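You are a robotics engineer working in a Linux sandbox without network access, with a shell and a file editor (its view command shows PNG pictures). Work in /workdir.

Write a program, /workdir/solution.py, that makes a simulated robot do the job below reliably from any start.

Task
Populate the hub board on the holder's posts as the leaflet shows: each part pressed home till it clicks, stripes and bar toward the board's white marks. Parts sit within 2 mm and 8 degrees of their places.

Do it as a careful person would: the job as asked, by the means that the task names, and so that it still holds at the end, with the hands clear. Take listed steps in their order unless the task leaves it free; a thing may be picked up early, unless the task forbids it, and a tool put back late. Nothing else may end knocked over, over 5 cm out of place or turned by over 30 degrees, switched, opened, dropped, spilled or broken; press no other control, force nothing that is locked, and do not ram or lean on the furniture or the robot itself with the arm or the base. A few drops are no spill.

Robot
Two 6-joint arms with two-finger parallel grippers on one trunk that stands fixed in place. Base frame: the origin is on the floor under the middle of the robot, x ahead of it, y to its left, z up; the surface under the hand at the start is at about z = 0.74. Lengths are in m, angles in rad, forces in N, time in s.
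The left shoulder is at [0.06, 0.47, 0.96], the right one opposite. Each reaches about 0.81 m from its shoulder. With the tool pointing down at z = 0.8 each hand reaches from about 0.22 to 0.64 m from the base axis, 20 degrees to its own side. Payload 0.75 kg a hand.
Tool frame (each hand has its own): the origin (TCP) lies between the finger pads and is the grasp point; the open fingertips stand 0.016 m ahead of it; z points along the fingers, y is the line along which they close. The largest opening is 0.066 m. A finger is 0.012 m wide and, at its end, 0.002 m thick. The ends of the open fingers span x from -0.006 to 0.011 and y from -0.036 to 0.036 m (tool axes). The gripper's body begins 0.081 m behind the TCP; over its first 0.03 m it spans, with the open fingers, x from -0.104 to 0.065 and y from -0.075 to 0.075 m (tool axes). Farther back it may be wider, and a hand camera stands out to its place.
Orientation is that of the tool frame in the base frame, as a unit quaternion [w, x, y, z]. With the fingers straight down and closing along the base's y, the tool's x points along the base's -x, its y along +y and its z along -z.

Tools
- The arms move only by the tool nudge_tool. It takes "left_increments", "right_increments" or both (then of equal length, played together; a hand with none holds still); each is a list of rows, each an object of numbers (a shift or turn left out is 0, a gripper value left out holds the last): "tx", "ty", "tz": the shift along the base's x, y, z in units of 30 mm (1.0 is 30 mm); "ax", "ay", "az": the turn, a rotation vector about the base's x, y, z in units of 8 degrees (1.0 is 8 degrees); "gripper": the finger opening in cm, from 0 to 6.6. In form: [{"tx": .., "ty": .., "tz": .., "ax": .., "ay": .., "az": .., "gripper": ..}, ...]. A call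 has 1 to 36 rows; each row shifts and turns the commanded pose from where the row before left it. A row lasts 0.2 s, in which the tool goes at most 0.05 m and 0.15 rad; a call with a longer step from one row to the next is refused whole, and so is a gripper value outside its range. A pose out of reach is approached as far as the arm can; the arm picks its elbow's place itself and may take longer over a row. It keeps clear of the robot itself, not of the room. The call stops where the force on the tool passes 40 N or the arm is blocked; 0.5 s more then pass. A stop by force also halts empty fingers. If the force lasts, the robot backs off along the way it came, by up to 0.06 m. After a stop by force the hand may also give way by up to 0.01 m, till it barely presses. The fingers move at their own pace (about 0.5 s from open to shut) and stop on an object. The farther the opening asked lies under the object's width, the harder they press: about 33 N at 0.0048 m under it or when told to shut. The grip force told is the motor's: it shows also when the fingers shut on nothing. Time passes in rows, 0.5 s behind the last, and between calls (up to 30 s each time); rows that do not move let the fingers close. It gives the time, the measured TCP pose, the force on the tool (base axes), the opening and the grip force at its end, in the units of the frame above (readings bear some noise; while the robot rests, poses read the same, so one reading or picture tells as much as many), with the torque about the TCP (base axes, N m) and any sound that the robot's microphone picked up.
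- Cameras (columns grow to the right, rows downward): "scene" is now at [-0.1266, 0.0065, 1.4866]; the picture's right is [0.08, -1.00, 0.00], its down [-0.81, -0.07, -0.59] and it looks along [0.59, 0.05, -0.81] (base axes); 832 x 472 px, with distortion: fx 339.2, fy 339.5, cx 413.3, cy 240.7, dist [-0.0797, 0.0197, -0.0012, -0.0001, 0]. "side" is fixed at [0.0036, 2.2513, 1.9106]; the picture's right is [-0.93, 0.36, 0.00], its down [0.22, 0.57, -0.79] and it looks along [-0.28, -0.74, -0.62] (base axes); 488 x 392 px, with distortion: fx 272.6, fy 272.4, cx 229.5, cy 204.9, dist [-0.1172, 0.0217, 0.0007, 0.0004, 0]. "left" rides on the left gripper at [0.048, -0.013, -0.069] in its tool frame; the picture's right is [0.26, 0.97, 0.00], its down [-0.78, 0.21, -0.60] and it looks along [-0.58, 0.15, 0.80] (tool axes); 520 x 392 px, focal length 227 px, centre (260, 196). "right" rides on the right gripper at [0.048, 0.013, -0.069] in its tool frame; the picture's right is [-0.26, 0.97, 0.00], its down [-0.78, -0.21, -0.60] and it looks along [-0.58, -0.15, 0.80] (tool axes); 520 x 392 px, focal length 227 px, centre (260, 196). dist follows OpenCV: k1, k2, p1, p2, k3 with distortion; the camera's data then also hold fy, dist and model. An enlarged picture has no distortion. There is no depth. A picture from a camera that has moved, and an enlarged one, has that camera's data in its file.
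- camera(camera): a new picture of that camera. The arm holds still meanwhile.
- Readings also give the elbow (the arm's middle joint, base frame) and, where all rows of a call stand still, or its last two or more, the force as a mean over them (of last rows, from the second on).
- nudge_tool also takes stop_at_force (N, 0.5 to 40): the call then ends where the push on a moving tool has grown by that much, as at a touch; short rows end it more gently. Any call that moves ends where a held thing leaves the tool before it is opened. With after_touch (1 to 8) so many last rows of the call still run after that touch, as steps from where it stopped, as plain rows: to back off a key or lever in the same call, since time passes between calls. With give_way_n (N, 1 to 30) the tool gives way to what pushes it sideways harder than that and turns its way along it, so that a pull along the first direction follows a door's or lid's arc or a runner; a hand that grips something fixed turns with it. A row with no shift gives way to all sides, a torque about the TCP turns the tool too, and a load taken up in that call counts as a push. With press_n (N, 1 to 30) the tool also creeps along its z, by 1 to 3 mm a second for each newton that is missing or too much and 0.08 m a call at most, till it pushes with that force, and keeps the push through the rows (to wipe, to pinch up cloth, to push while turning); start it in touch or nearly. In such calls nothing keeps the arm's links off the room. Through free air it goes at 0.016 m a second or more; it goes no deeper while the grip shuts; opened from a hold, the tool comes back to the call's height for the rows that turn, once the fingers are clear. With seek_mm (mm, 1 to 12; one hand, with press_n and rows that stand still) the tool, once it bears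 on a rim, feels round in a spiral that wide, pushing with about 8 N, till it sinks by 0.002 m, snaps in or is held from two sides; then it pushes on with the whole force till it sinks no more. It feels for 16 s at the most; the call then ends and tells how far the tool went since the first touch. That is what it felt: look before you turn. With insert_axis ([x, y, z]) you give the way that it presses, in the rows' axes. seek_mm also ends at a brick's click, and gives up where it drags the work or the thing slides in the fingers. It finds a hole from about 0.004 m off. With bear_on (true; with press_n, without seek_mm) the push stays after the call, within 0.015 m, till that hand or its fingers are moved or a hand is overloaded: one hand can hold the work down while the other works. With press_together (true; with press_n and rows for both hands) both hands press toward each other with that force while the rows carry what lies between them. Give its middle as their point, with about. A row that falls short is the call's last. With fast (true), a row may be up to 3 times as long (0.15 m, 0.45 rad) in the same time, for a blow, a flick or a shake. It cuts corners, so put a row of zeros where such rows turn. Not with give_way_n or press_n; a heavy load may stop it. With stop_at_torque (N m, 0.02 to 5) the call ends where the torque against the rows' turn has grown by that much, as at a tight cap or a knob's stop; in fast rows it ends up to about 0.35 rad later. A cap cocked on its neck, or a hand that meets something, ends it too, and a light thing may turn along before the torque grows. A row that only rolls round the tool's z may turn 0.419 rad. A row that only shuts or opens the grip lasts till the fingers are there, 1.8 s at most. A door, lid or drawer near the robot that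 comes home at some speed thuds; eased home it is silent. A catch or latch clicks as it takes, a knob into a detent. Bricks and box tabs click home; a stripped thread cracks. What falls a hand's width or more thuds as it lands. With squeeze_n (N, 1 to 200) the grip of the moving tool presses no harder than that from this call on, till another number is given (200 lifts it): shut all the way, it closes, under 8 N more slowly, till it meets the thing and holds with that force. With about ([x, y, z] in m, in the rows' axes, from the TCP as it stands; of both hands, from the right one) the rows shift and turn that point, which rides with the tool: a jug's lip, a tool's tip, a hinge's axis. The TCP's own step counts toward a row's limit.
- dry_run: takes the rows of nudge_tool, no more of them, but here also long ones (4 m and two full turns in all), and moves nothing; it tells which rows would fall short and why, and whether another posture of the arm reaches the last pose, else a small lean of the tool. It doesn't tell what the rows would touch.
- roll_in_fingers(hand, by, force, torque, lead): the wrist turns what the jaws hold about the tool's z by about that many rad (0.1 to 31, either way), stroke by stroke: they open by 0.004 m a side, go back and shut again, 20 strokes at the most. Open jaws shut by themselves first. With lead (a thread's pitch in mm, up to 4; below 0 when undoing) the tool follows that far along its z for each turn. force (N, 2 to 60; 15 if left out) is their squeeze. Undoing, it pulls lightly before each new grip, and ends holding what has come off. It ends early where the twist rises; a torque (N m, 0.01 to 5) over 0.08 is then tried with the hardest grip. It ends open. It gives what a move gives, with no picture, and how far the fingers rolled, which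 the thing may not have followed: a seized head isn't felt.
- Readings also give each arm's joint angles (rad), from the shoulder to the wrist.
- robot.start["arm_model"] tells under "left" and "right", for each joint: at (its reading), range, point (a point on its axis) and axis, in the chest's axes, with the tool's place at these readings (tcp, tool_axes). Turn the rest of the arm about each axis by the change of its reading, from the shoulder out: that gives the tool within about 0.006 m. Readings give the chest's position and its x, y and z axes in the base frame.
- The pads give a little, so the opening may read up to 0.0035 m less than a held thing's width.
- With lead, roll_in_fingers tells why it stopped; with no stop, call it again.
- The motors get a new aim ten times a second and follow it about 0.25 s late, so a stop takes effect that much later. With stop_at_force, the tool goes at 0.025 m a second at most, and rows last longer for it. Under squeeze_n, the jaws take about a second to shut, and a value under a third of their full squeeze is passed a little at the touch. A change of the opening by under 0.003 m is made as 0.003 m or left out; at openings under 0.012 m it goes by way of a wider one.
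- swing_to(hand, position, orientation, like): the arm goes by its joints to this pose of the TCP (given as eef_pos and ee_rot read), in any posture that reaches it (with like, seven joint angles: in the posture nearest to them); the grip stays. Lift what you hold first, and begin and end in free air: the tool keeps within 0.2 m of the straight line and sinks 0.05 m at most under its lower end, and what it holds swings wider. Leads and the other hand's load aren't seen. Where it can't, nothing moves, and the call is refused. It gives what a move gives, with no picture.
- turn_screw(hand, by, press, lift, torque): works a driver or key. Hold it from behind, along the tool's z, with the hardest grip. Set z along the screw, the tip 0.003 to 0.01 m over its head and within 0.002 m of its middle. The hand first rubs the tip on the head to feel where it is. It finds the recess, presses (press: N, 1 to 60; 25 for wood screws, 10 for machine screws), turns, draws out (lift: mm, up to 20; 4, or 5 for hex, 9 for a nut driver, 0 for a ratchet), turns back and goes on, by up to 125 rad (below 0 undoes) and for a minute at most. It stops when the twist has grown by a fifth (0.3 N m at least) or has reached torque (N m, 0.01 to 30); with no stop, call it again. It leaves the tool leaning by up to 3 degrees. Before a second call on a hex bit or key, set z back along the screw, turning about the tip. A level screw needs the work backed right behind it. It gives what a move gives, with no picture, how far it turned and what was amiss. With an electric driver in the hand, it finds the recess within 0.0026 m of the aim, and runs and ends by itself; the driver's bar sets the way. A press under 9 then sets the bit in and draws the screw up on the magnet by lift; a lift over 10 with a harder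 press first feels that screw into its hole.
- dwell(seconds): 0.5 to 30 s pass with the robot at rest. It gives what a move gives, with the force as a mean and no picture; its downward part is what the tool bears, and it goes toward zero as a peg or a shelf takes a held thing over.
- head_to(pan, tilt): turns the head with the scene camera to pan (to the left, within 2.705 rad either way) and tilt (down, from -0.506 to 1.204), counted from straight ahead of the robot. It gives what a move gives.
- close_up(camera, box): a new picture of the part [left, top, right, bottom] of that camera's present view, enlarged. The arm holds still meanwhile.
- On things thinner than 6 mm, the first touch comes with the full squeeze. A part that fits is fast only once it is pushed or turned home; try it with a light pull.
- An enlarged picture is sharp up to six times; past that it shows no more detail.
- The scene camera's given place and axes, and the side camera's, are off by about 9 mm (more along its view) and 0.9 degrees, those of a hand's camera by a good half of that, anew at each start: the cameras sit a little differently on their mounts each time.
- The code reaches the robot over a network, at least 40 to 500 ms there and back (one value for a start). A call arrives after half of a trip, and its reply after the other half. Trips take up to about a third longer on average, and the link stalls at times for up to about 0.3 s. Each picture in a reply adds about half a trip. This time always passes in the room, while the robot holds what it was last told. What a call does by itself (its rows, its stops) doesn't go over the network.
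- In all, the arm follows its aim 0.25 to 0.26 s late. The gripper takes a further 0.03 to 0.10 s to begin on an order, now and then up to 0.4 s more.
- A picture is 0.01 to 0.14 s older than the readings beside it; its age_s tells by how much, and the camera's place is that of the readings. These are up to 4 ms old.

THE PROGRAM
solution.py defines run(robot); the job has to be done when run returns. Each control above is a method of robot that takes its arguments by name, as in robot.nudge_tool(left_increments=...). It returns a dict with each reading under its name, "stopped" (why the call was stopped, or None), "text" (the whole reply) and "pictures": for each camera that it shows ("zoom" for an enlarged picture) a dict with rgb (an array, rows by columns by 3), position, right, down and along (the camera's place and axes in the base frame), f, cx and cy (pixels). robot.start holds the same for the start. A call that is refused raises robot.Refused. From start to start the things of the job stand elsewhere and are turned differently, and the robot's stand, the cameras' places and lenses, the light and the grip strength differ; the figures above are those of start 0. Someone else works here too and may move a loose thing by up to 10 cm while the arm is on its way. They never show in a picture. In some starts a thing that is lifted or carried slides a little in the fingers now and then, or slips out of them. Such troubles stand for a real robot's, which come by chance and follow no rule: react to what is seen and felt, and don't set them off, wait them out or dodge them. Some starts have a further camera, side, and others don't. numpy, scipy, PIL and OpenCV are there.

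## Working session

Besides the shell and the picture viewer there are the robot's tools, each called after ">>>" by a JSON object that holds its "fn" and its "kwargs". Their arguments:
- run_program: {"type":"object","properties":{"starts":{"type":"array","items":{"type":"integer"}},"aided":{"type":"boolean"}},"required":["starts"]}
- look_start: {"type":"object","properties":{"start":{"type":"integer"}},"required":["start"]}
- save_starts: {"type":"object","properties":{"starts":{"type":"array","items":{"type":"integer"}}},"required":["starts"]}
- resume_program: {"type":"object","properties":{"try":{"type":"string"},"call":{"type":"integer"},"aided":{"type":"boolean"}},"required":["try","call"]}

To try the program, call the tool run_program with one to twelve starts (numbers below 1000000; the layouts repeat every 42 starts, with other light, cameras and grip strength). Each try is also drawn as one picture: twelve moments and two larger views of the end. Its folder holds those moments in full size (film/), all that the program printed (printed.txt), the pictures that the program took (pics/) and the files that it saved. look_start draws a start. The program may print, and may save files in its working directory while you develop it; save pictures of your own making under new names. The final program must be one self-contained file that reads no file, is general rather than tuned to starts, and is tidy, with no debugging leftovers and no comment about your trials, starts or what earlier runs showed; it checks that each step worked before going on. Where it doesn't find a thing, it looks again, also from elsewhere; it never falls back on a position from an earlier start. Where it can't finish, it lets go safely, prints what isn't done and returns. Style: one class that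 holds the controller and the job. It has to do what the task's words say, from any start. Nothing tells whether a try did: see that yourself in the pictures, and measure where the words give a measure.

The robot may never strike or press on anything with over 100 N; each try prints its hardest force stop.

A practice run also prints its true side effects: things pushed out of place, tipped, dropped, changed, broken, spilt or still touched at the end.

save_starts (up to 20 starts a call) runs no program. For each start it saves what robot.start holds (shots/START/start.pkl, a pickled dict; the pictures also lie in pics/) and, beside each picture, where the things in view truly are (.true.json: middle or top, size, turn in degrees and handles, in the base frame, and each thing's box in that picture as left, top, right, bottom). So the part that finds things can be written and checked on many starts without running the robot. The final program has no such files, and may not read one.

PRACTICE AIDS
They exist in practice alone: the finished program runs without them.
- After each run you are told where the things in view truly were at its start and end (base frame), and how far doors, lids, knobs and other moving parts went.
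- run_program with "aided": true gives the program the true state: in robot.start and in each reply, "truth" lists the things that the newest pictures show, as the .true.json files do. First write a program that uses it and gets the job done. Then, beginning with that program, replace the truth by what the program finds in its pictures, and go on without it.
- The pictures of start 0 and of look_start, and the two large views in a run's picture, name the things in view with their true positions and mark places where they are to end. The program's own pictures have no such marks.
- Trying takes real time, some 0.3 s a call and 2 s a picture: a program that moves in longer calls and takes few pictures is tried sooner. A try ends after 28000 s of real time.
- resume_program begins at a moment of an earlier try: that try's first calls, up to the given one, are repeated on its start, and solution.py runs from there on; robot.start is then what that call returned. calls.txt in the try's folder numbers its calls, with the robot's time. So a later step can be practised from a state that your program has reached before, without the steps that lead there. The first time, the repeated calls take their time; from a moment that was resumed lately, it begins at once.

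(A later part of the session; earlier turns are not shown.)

View /workdir/tmp/m.png

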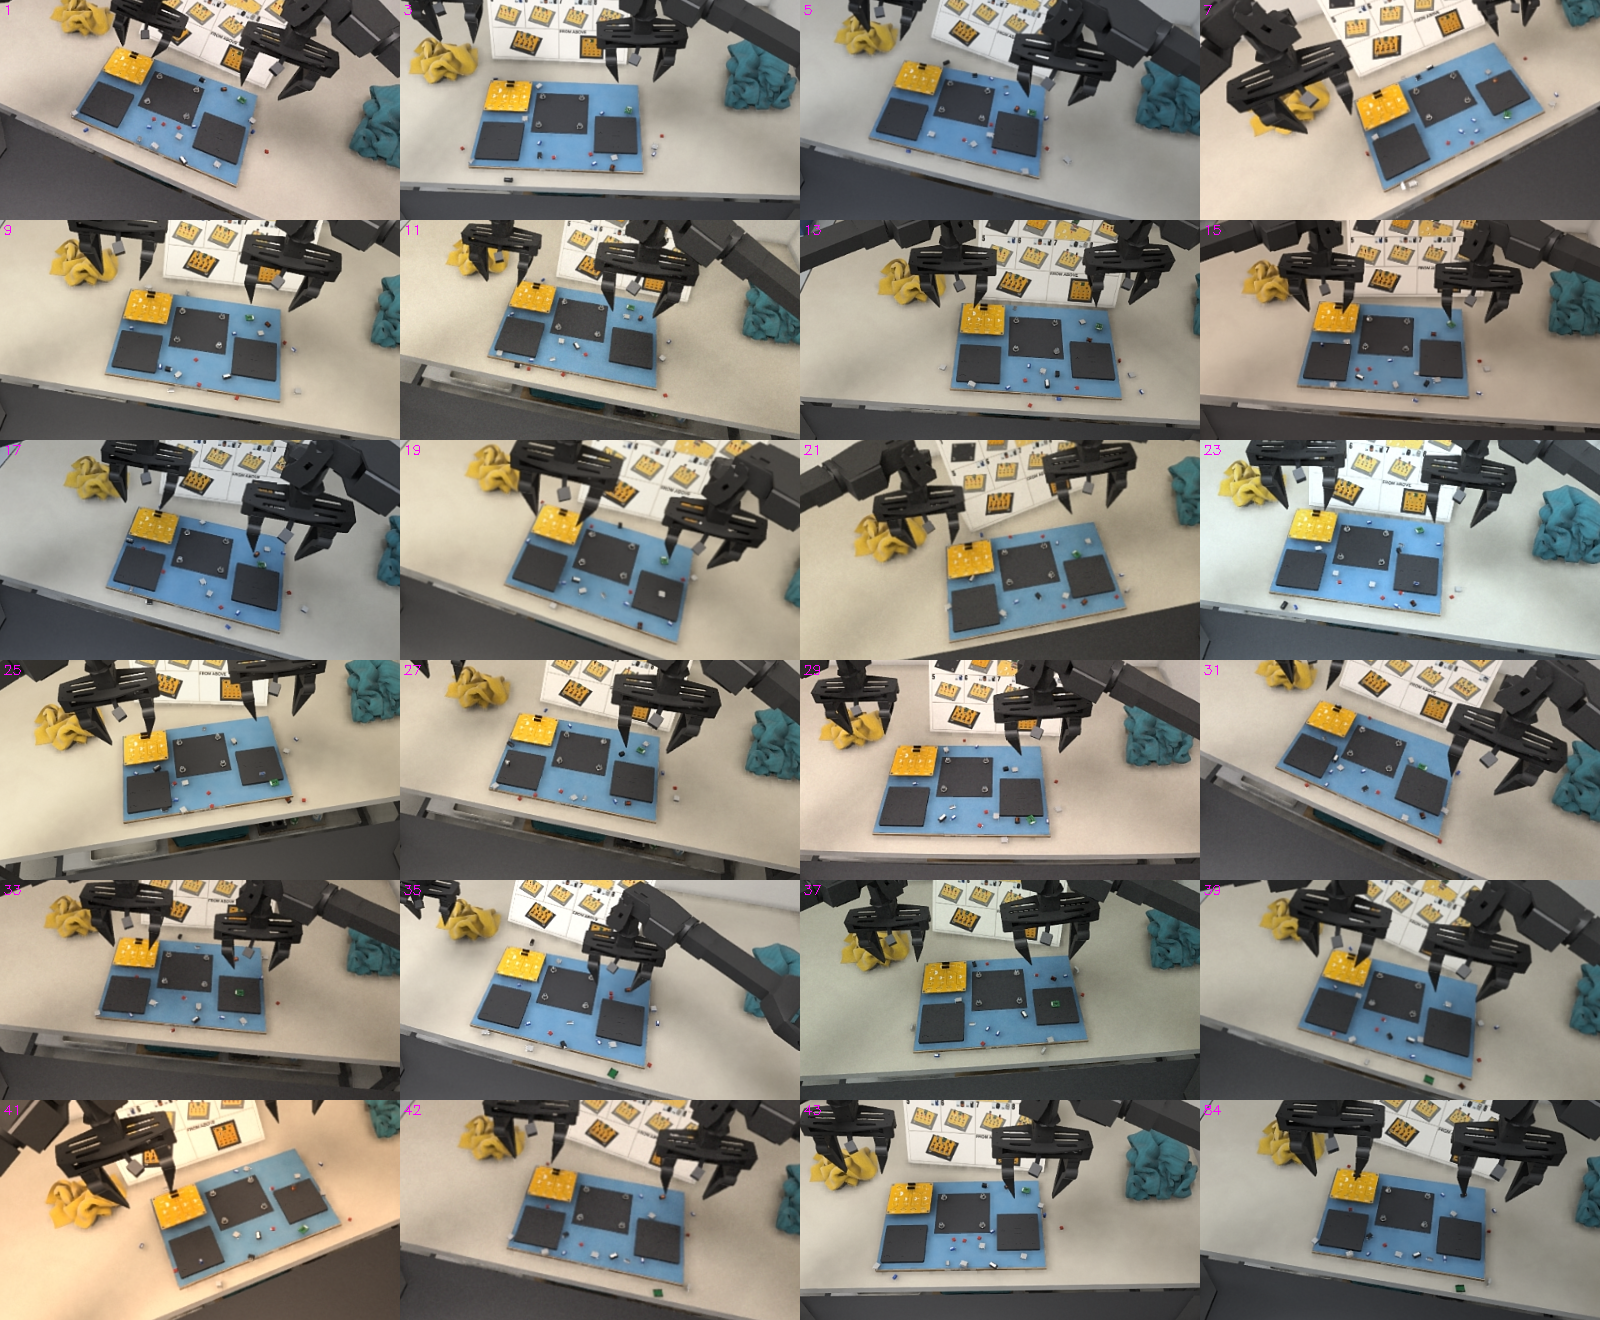

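```bash
cd /workdir; ls dev tmp | head -100; wc -l dev/*.py
```

```text
dev:
__pycache__
board.py
ctl.py
lib.py
vis.py

tmp:
a.png
a.py
cal0.pkl
cal1.py
cal10.pkl
cal13.pkl
cal2.py
cal3.py
cal4.py
dist.py
f1.py
foamL.npy
foamR.npy
g.py
g2.py
id.py
id2.py
m.png
m1.png
mont.py
mos.pkl
rect.py
rect2.py
rect3.py
rect4.py
sp.py
steps.npy
steps.py
x.npy
x2.npy
   64 dev/board.py
  102 dev/ctl.py
   98 dev/lib.py
  136 dev/vis.py
  400 total
```

```bash
cd /workdir; cat dev/lib.py dev/board.py dev/ctl.py
```

```text
import numpy as np, pickle, os, sys, time, json, cv2
from scipy.spatial.transform import Rotation as Rot
np.set_printoptions(precision=4,suppress=True,linewidth=160)
def Rq(q): return Rot.from_quat([q[1],q[2],q[3],q[0]]).as_matrix()
def rv(w): return Rot.from_rotvec(w).as_matrix()
def lg(R): return Rot.from_matrix(R).as_rotvec()
def Rx(a): return rv([a,0,0])
def Ry(a): return rv([0,a,0])
def Rz(a): return rv([0,0,a])
def unit(v): v=np.array(v,float); return v/np.linalg.norm(v)
def tool(zdir, xhint):
    z=unit(zdir); x=np.array(xhint,float); x=unit(x-z*(x@z))
    return np.c_[x,np.cross(z,x),z]
SH={'left':np.array([0.06,0.47,0.96]),'right':np.array([0.06,-0.47,0.96])}
SG={'left':np.array([-1,1,1,-1,1,-1.]),'right':np.ones(6)}
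L1,L2,L3,OFF=0.3058,0.3000,0.1997,0.1961
LO=np.array([-3.054,-1.815,0.035,-3.054,-1.8326,-3.054]); HI=np.array([3.054,1.2217,3.107,3.054,2.199,3.054])
def fk(h,q):
    q=np.array(q)*SG[h]
    A=Rz(q[0]); e=SH[h]+A@Ry(q[1]+OFF)@[0,0,L1]
    B=A@Ry(q[1]+q[2]); w=e+B@[0,0,L2]
    R=B@Rz(q[3])@Ry(q[4])@Rz(q[5])
    return w+L3*R[:,2],R
def ik(h,p,R):
    w=np.array(p)-L3*R[:,2]-SH[h]; d=np.linalg.norm(w)
    if d>L1+L2-0.002: return None
    q1=np.arctan2(w[1],w[0]); r=np.hypot(w[0],w[1]); th=np.arctan2(r,w[2])
    a=np.arccos((L1*L1+d*d-L2*L2)/(2*L1*d)); b=np.arccos((L2*L2+d*d-L1*L1)/(2*L2*d))
    q2=th-a-OFF; q3=th+b-q2
    M=(Rz(q1)@Ry(q2+q3)).T@R
    q5=np.arccos(np.clip(M[2,2],-1,1)); q4=np.arctan2(M[1,2],M[0,2]); q6=np.arctan2(M[2,1],-M[2,0])
    q=np.array([q1,q2,q3,q4,q5,q6])*SG[h]
    if (q<LO).any() or (q>HI).any(): return None
    return q
CAMP={'left':np.array([0.048,-0.013,-0.069]),'right':np.array([0.048,0.013,-0.069])}
def camR(h):
    s=1 if h=='left' else -1
    return tool([-0.58,0.15*s,0.80],[0.26*s,0.97,0])
def proj(p,X):
    d=np.array(X)-p['position']; z=d@p['along']
    return np.stack([p['cx']+p['f']*(d@p['right'])/z, p['cy']+p['f']*(d@p['down'])/z],-1)
def loadpic(fn):
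    d=json.load(open(fn.replace('.png','.json'))); d={k:(np.array(v) if isinstance(v,list) else v) for k,v in d.items()}
    d['rgb']=cv2.imread(fn)[:,:,::-1].copy(); return d
class C:
    def __init__(s,robot):
        s.robot=robot; s.r=robot.start
        s.cmd={h:s.pose(h) for h in('left','right')}
    def pose(s,h): return np.array(s.r[h+'_eef_pos']),Rq(s.r[h+'_ee_rot'])
    def q(s,h): return np.array(s.r[h+'_joint angles'])[[0,1,3,4,5,6]]
    def rows(s,h,poses):
        p0,R0=s.cmd[h]; out=[]
        for p,R in poses:
            out.append(dict(zip(('tx','ty','tz','ax','ay','az'),map(float,np.r_[(p-p0)/0.03,lg(R@R0.T)/np.radians(8)])))); p0,R0=p,R
        s.cmd[h]=(p0,R0); return out
    def go(s,h,p,R,grip=None,hold=2,step=0.03,quiet=False,**kw):
        p0,R0=s.cmd[h]; p=np.array(p,float)
        q0=ik(h,p0,R0); q1=ik(h,p,R)
        if q1 is None: print('UNREACHABLE',h,p); return False
        if q0 is None: q0=s.q(h)
        for n in range(1,200):
            P=[]
            for t in np.arange(1,n+1)/n:
                q=q0+(q1-q0)*t; pp,RR=fk(h,q); pl=p0+(p-p0)*t
                P.append((pl if ik(h,pl,RR) is not None else pp,RR))
            A=[(p0,R0)]+P
            if all(np.linalg.norm(a[0]-b[0])<=step and np.linalg.norm(lg(a[1]@b[1].T))<0.14 for a,b in zip(A,A[1:])): break
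        rows=s.rows(h,P)+[{} for _ in range(hold)]
        if grip is not None: rows[0]['gripper']=grip
        for i in range(0,len(rows),36):
            s.r=s.robot.nudge_tool(**{h+'_increments':rows[i:i+36]},**kw)
        if not quiet: s.rep(h)
        return True
    def rep(s,h):
        p,R=s.cmd[h]; pm,Rm=s.pose(h)
        print(h,'t',s.r['t'],'p',pm,'err mm',np.round((pm-p)*1e3,1),'deg',np.round(np.degrees(lg(Rm@R.T)),1),'F',s.r[h+'_force'],'gap',s.r[h+'_finger_gap'],s.r[h+'_grip_force'],s.r['stopped'] or '',{k:v for k,v in s.r.items() if 'sound' in k or 'hear' in k} or '')
    def lookpose(s,h,target,dist,along,xh,px=(260,110)):
        # tool pose so that target is seen at pixel px from direction 'along'
        Rc=camR(h); ray=Rc@unit([(px[0]-260)/227.4,(px[1]-196)/227.4,1])
        A=tool(ray,[1,0,0]); B=tool(along,xh); R=B@A.T
        return np.array(target)-dist*unit(along)-R@CAMP[h],R
    def zoom(s,cam,u,v,z):
        W,H=(832,472) if cam=='scene' else (520,392)
        w,hh=W/z/2,H/z/2
        u=np.clip(u,w,W-w); v=np.clip(v,hh,H-hh)
        r=s.robot.close_up(camera=cam,box=[float(x) for x in(u-w,v-hh,u+w,v+hh)]); s.last=r
        return r['pictures']['zoom']
    def pic(s,cam):
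        r=s.robot.camera(camera=cam); s.last=r; return r['pictures'][cam]
if __name__=='__main__':
    for st in (0,1,2):
        d=pickle.load(open(f'/workdir/shots/{st}/start.pkl','rb'))
        for h in SH:
            m=d['arm_model'][h]; q=np.array(m['at'])[[0,1,3,4,5,6]]
            p,R=fk(h,q); print(p-m['tcp'],lg(R@np.array(m['tool_axes'])), ik(h,p,R)-q)
            pic=d['pictures'][h]; Rt=Rq(d[h+'_ee_rot'])
            print(Rt.T@(pic['position']-d[h+'_eef_pos']),Rt.T@pic['right'],Rt.T@pic['along'],pic['f'],pic['cx'],pic['rgb'].shape)
        print({k:v for k,v in d['pictures']['scene'].items() if k!='rgb'},d['pictures']['scene']['rgb'].shape)
from lib import *
from scipy.ndimage import map_coordinates
from scipy.optimize import least_squares
PINS={'fuse':[(-2.54,0),(2.54,0)],'scap':[(-1.75,0),(1.75,0)],'lcap':[(-2.5,0),(2.5,0)],'xtal':[(-2.44,0),(2.44,0)],'coil':[(-3.75,0),(3.75,0)],
 'usb':[(-6.5,0),(6.5,0),(-3.5,2),(-1,2),(1,2),(3.5,2)],'host':[(-5.4,0),(5.4,0),(-1.25,1.2),(1.25,1.2),(-1.25,3.4),(1.25,3.4)],'jack':[(-3.2,0),(3.2,0),(0,3.2)]}
SEATS=[('xtal',0,16)]+[(k,u,v) for k,v in(('fuse',-23),('scap',-4),('usb',-42)) for u in(-42,-14,14,42)]+[('lcap',-30,17),('coil',30,17),('host',-37,41),('jack',37,41)]
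HOLES=np.array([(u+a,v+b,0) for k,u,v in SEATS for a,b in PINS[k]])*1e-3
Rb=np.array([[0,1,0],[-1,0,0],[0,0,1.]])
def campose_board(p,tb,R0=None,t0=None):
    # camera pose in the world from dark holes
    Rc=np.c_[p['right'],p['down'],p['along']] if R0 is None else R0; tc=p['position'] if t0 is None else t0
    X=HOLES@Rb.T+tb
    g=p['rgb'][...,0].astype(np.float32); d=cv2.GaussianBlur(g,(0,0),3)-cv2.GaussianBlur(g,(0,0),1.2)
    def pr(x): 
        Y=(X-tc-x[3:])@(rv(x[:3])@Rc); return Y[:,:2]/Y[:,2:]*p['f']+[p['cx']-.5,p['cy']-.5]
    x=np.zeros(6); uv=pr(x); H,W=g.shape
    best=max(((map_coordinates(d,(uv+[a,b]).T[::-1],order=1).sum(),a,b) for a in range(-14,15) for b in range(-14,15))); uv=uv+best[1:]
    for rad in (3,2,2):
        I=[];U=[]
        for i,(u,v) in enumerate(np.round(uv).astype(int)):
            if not(6<u<W-6 and 6<v<H-6): continue
            w=d[v-rad:v+rad+1,u-rad:u+rad+1]; b,a=np.unravel_index(w.argmax(),w.shape); a+=u-rad; b+=v-rad
            if d[b,a]<12: continue
            I.append(i); U.append((a+(d[b,a-1]-d[b,a+1])/2/(d[b,a-1]+d[b,a+1]-2*d[b,a]-1e-6),b+(d[b-1,a]-d[b+1,a])/2/(d[b-1,a]+d[b+1,a]-2*d[b,a]-1e-6)))
        s=least_squares(lambda x:(pr(x)[I]-U).ravel(),x,loss='soft_l1',f_scale=0.3,x_scale=[.01]*3+[.001]*3); x=s.x; uv=pr(x)
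    return rv(x[:3])@Rc,tc+x[3:],len(I),np.median(np.abs(s.fun))
PINS['chip']=[(2.54*(i-3.5),s*7.62) for i in range(8) for s in(-1,1)]
FOAM={'L':[['fuse','usb','fuse'],['host','fuse','scap'],['usb','scap','fuse']],'R':[['fuse','coil','usb'],['jack','chip','scap'],['scap','usb','fuse']]}
FH={k:np.array([(40*(j-1)+a,42*(1-i)+b,0) for i in range(3) for j in range(3) for a,b in PINS[v[i][j]]])*1e-3 for k,v in FOAM.items()}
def spots(p,r):
    g=np.log(p['rgb'].astype(np.float32).sum(2)+20)
    k=cv2.getStructuringElement(cv2.MORPH_ELLIPSE,(2*int(2*r)+3,)*2)
    gs=cv2.GaussianBlur(g,(0,0),max(0.7,r*.45)); d=cv2.morphologyEx(gs,cv2.MORPH_CLOSE,k)-gs
    m=(d==cv2.dilate(d,np.ones((3,3))))&(d>0.22); m[:3]=m[-3:]=False; m[:,:3]=m[:,-3:]=False
    b,a=np.nonzero(m); c=d[b,a]
    return np.c_[a+.5+(d[b,a-1]-d[b,a+1])/2/(d[b,a-1]+d[b,a+1]-2*c-1e-6),b+.5+(d[b-1,a]-d[b+1,a])/2/(d[b-1,a]+d[b+1,a]-2*c-1e-6)]
from scipy.spatial import cKDTree
def locate(p,X,Rc=None,tc=None):
    if Rc is None: Rc=np.c_[p['right'],p['down'],p['along']]; tc=p['position']
    ctr=X.mean(0); U=spots(p,0.0007*p['f']/((ctr-tc)@Rc[:,2]))
    if len(U)<8: return None
    d=np.c_[(U-[p['cx'],p['cy']])/p['f'],np.ones(len(U))]@Rc.T; W=(tc+d*((ctr[2]-tc[2])/d[:,2:]))[:,:2]-ctr[:2]
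    W=W[np.hypot(*W.T)<.11]; hyp=[]
    if len(W)<8: return None
    for a in np.radians(np.arange(-9,10,1.5)):
        for s in np.arange(.82,1.19,.03):
            Y=(X-ctr)[:,:2]@Rz(a)[:2,:2].T*s; D=(W[:,None]-Y[None]).reshape(-1,2); D=D[np.abs(D).max(1)<.04]
            H=np.bincount((np.floor(D/.002).astype(int)+20)@[40,1],minlength=1600).reshape(40,40).astype(np.float32); H=cv2.blur(H,(2,2)); i=H.argmax()
            hyp.append((H.flat[i],Y+(np.array(divmod(i,40))-20)*.002))
    hyp.sort(key=lambda h:-h[0]); T=cKDTree(U); best=None
    def pr(x,X):
        Y=(X-tc-x[3:])@(rv(x[:3])@Rc); return Y[:,:2]/Y[:,2:]*p['f']+[p['cx'],p['cy']]
    K=np.array([[p['f'],0,p['cx']],[0,p['f'],p['cy']],[0,0,1]])
    for sc,Y in hyp[:25]:
        uv=pr(np.zeros(6),np.c_[Y+ctr[:2],X[:,2]]); r=lg(Rc.T); t=-Rc.T@tc
        for gate in(7,5,4,3,2,1.2,1.2):
            dd,ii=T.query(uv); ok=dd<gate
            if ok.sum()<8: break
            _,r,t=cv2.solvePnP(X[ok],U[ii[ok]],K,None,np.array(r,float).reshape(3,1),np.array(t,float).reshape(3,1),True); r=r.ravel(); t=t.ravel()
            uv=cv2.projectPoints(X,r,t,K,None)[0][:,0]
        else:
            s=np.exp(-dd**2/0.5).sum()
            if best is None or s>best[0]: best=(s,rv(r).T,-rv(r).T@t,X[ok],U[ii[ok]],np.sqrt(np.mean(dd[ok]**2)))
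    return best
from board import *
CAL0={'left':np.array([-11.3,-1.8,-9.5,72.6,-9.6,-4.8,1.8,8,0,0.7,6.5,-9,-4.6,5,11.3,-5.1,3.7,-0.8])*1e-3,
      'right':np.array([-1,0.9,1,6.9,15.2,-28.8,7.5,2.1,-0.3,3.4,-6.8,2.3,-1.2,-0.2,-1,2.8,-1.5,0.6])*1e-3}
def jac(h,q):
    p,R=fk(h,q); J=np.zeros((6,6))
    for j in range(6):
        d=np.zeros(6); d[j]=1e-5; p2,R2=fk(h,q+d); J[:3,j]=(p2-p)/1e-5; J[3:,j]=lg(R2@R.T)/1e-5
    return J
def aim(az,tilt,up):
    "tool whose wrist lies toward azimuth az, tilted; up=+1: hand camera on the upper side"
    az,tilt=np.radians([az,tilt]); d=np.array([np.cos(az),np.sin(az),0])
    z=-d*np.sin(tilt)-np.array([0,0,1.])*np.cos(tilt); x=up*(-d*np.cos(tilt)+np.array([0,0,1.])*np.sin(tilt))
    return np.c_[x,np.cross(z,x),z]
class K(C):
    def __init__(s,robot,cal=CAL0):
        C.__init__(s,robot); s.cal=cal; s.log=[]; s.qc={h:s.qm(h) for h in SH}; s.pics=[]
    def qm(s,h):
        q=ik(h,*s.pose(h)); q0=s.q(h)
        return q if q is not None and np.abs(q-q0).max()<.02 else q0
    def true(s,h,q=None):
        x=s.cal[h]; p,R=fk(h,(s.qm(h) if q is None else q)+x[:6]); B=rv(x[12:15])
        return B@(p-SH[h])+SH[h]+x[15:18],B@R
    def solve(s,h,p,R):
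        x=s.cal[h]; B=rv(x[12:15]); q=ik(h,B.T@(np.array(p)-SH[h]-x[15:18])+SH[h],B.T@R)
        return None if q is None else q-x[:6]
    def mount(s,h):
        x=s.cal[h]; g=1 if h=='left' else -1
        return np.array([0.0478,-0.013*g,-0.0692])+x[9:12],rv(x[6:9])@tool([-0.5767,0.1524*g,0.8026],[0.256*g,0.9667,0])
    def send(s,h,qs,grip=None,hold=2,**kw):
        rows=s.rows(h,[fk(h,q) for q in qs])+[{} for _ in range(hold)]
        if grip is not None: rows[0]['gripper']=grip
        if len(qs): s.qc[h]=np.array(qs[-1])
        for i in range(0,len(rows),36):
            s.r=s.robot.nudge_tool(**{h+'_increments':rows[i:i+36]},**kw)
            if s.r['stopped']: print('STOP',s.r['stopped']); break
        s.log.append((h,s.qc[h].copy(),s.qm(h),np.r_[s.r[h+'_force'],s.r[h+'_ft_torque']],s.r[h+'_finger_gap'],s.r['text']))
    def drive(s,h,q,grip=None,hold=2,step=.03,**kw):
        q0=s.qc[h]
        for n in range(1,200):
            Q=[q0+(q-q0)*t for t in np.arange(n+1)/n]; A=[fk(h,a) for a in Q]
            if all(np.linalg.norm(a[0]-b[0])<=step and np.linalg.norm(lg(a[1]@b[1].T))<0.14 for a,b in zip(A,A[1:])): break
        s.send(h,Q[1:],grip,hold,**kw)
    def to(s,h,p,R,**kw):
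        q=s.solve(h,p,R)
        if q is None: print('UNREACHABLE',p); return False
        s.drive(h,q,**kw); return True
    def shot(s,h,X=None,z=1,px=None,name=''):
        p,R=s.true(h); mp,mR=s.mount(h); tc=p+R@mp; Rc=R@mR
        if z==1: pic=s.pic(h)
        else:
            if px is None: d=(np.array(X)-tc)@Rc; px=d[:2]/d[2]*227.4+[260,196]
            pic=s.zoom(h,px[0],px[1],z)
        pic=dict(pic); Rn=np.c_[pic['right'],pic['down'],pic['along']]
        pr,Rr=s.pose(h); g=1 if h=='left' else -1
        pic.update(nom=Rn,position=tc,right=Rc[:,0],down=Rc[:,1],along=Rc[:,2],tool=(p,R),q=s.qm(h),h=h,name=name,gap=s.r[h+'_finger_gap'],truth=s.last.get('truth'))
        s.pics.append(pic); return pic
    def show(s,h,tag='',want=None):
        p,R=s.true(h); e='' if want is None else f'err {np.round((p-want[0])*1e3,2)} {np.round(np.degrees(lg(R@want[1].T)),1)}'
        print(tag,h,'t',s.r['t'],'p',p,e,'dq',np.round((s.qc[h]-s.qm(h))*1e3).astype(int),'F',s.r[h+'_force'],'gap',s.r[h+'_finger_gap'],s.r[h+'_grip_force'])
    def save(s): pickle.dump((s.log,s.pics),open('log.pkl','wb'))
BAND=np.array([2.5,11.5,3.5,3.5,3.5,3.])*1e-3
KP=np.array([170,240,330,70,170,30.])
TIP=np.array([.003,0,.016])
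class S(K):
    def __init__(s,robot,cal=CAL0):
        s.bias={h:np.zeros(6) for h in SH}; K.__init__(s,robot,cal)
    def qm(s,h):
        q=s.q(h); p,R=s.pose(h); p0,R0=fk(h,q); J=jac(h,q); w=np.r_[[1/5e-5]*3,[1/6e-4]*3]
        A=np.r_[J*w[:,None],np.eye(6)/3e-4]; b=np.r_[np.r_[p-p0,lg(R@R0.T)]*w,np.zeros(6)]
        return q+np.linalg.lstsq(A,b,rcond=None)[0]
    def force(s,h): return np.array(s.r.get(h+'_mean force',s.r[h+'_force']))
    def send(s,h,qs,grip=None,hold=2,learn=True,**kw):
        q0=s.qm(h); K.send(s,h,qs,grip,hold,**kw); q=s.qm(h)
        if s.r['stopped'] and 'measured one' in s.r['stopped']: s.cmd[h]=s.pose(h); s.qc[h]=q; return
        if learn:
            mv=q-q0; b=s.qc[h]-q-np.sign(mv)*BAND; g=np.clip((np.abs(mv)-.002)/.02,0,.5)+.3*(np.abs(mv)>.002)
            s.bias[h]+=g*(b-s.bias[h]); d=s.qc[h]-q-s.bias[h]; s.bias[h]+=d-np.clip(d,-BAND-.002,BAND+.002)
        for l in s.r['text'].split('\n'):
            if not l.startswith(('t:','left','right','chest','head')): print('   TEXT',l)
    def togo(s,h,qd,dead=.001,**kw):
        d=qd-s.qm(h); s.drive(h,np.where(np.abs(d)>dead,qd+s.bias[h]+np.sign(d)*BAND,s.qc[h]),**kw)
    def tip(s,h,pt=TIP): p,R=s.true(h); return p+R@pt,R
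    def move(s,h,p,R,pt=TIP,**kw):
        q=s.solve(h,p-R@pt,R); assert q is not None,'unreachable'; s.togo(h,q,**kw)
    def servo(s,h,p,R,pt=TIP,tol=(.3e-3,.3e-3,.5e-3),rtol=.025,n=12,tag=''):
        for i in range(n+1):
            pm,Rm=s.tip(h,pt); e=p-pm; er=lg(R@Rm.T)
            if (np.abs(e)<tol).all() and np.linalg.norm(er)<rtol or i==n: break
            q=s.qm(h); J=jac(h,q); J[:3]+=np.cross(J[3:].T,Rm@pt).T
            best=None; w=np.r_[1/np.array(tol),[1.5/rtol]*3]
            for m in range(1,64):
                I=[j for j in range(6) if m>>j&1]; A=J[:,I]*w[:,None]; b=np.r_[e,er]*w
                d=np.linalg.solve(A.T@A+np.eye(len(I))*100,A.T@b)
                c=np.sum((A@d-b)**2)+np.sum((A*.0015)**2)
                if best is None or c<best[0]: best=(c,I,d)
            qd=q.copy(); qd[best[1]]+=best[2]; s.togo(h,qd,dead=1e-6,hold=1,step=.01)
        print('servo',tag,'n',i,'err',np.round(e*1e3,2),np.round(np.degrees(er),1),'F',s.force(h),'gap',s.r[h+'_finger_gap'],s.r[h+'_grip_force'])
    def grip(s,h,cm,**kw): s.send(h,[],grip=cm,hold=3,learn=False,**kw)
    def truth(s,name,near=None):
        T=[t for t in (s.last.get('truth') or []) if t['name']==name]
        if near is not None: T=sorted(T,key=lambda t:np.linalg.norm(np.array(t['centre'])-near))[:1]
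        return [{k:v for k,v in t.items() if k not in('box','name','size')} for t in T]
```

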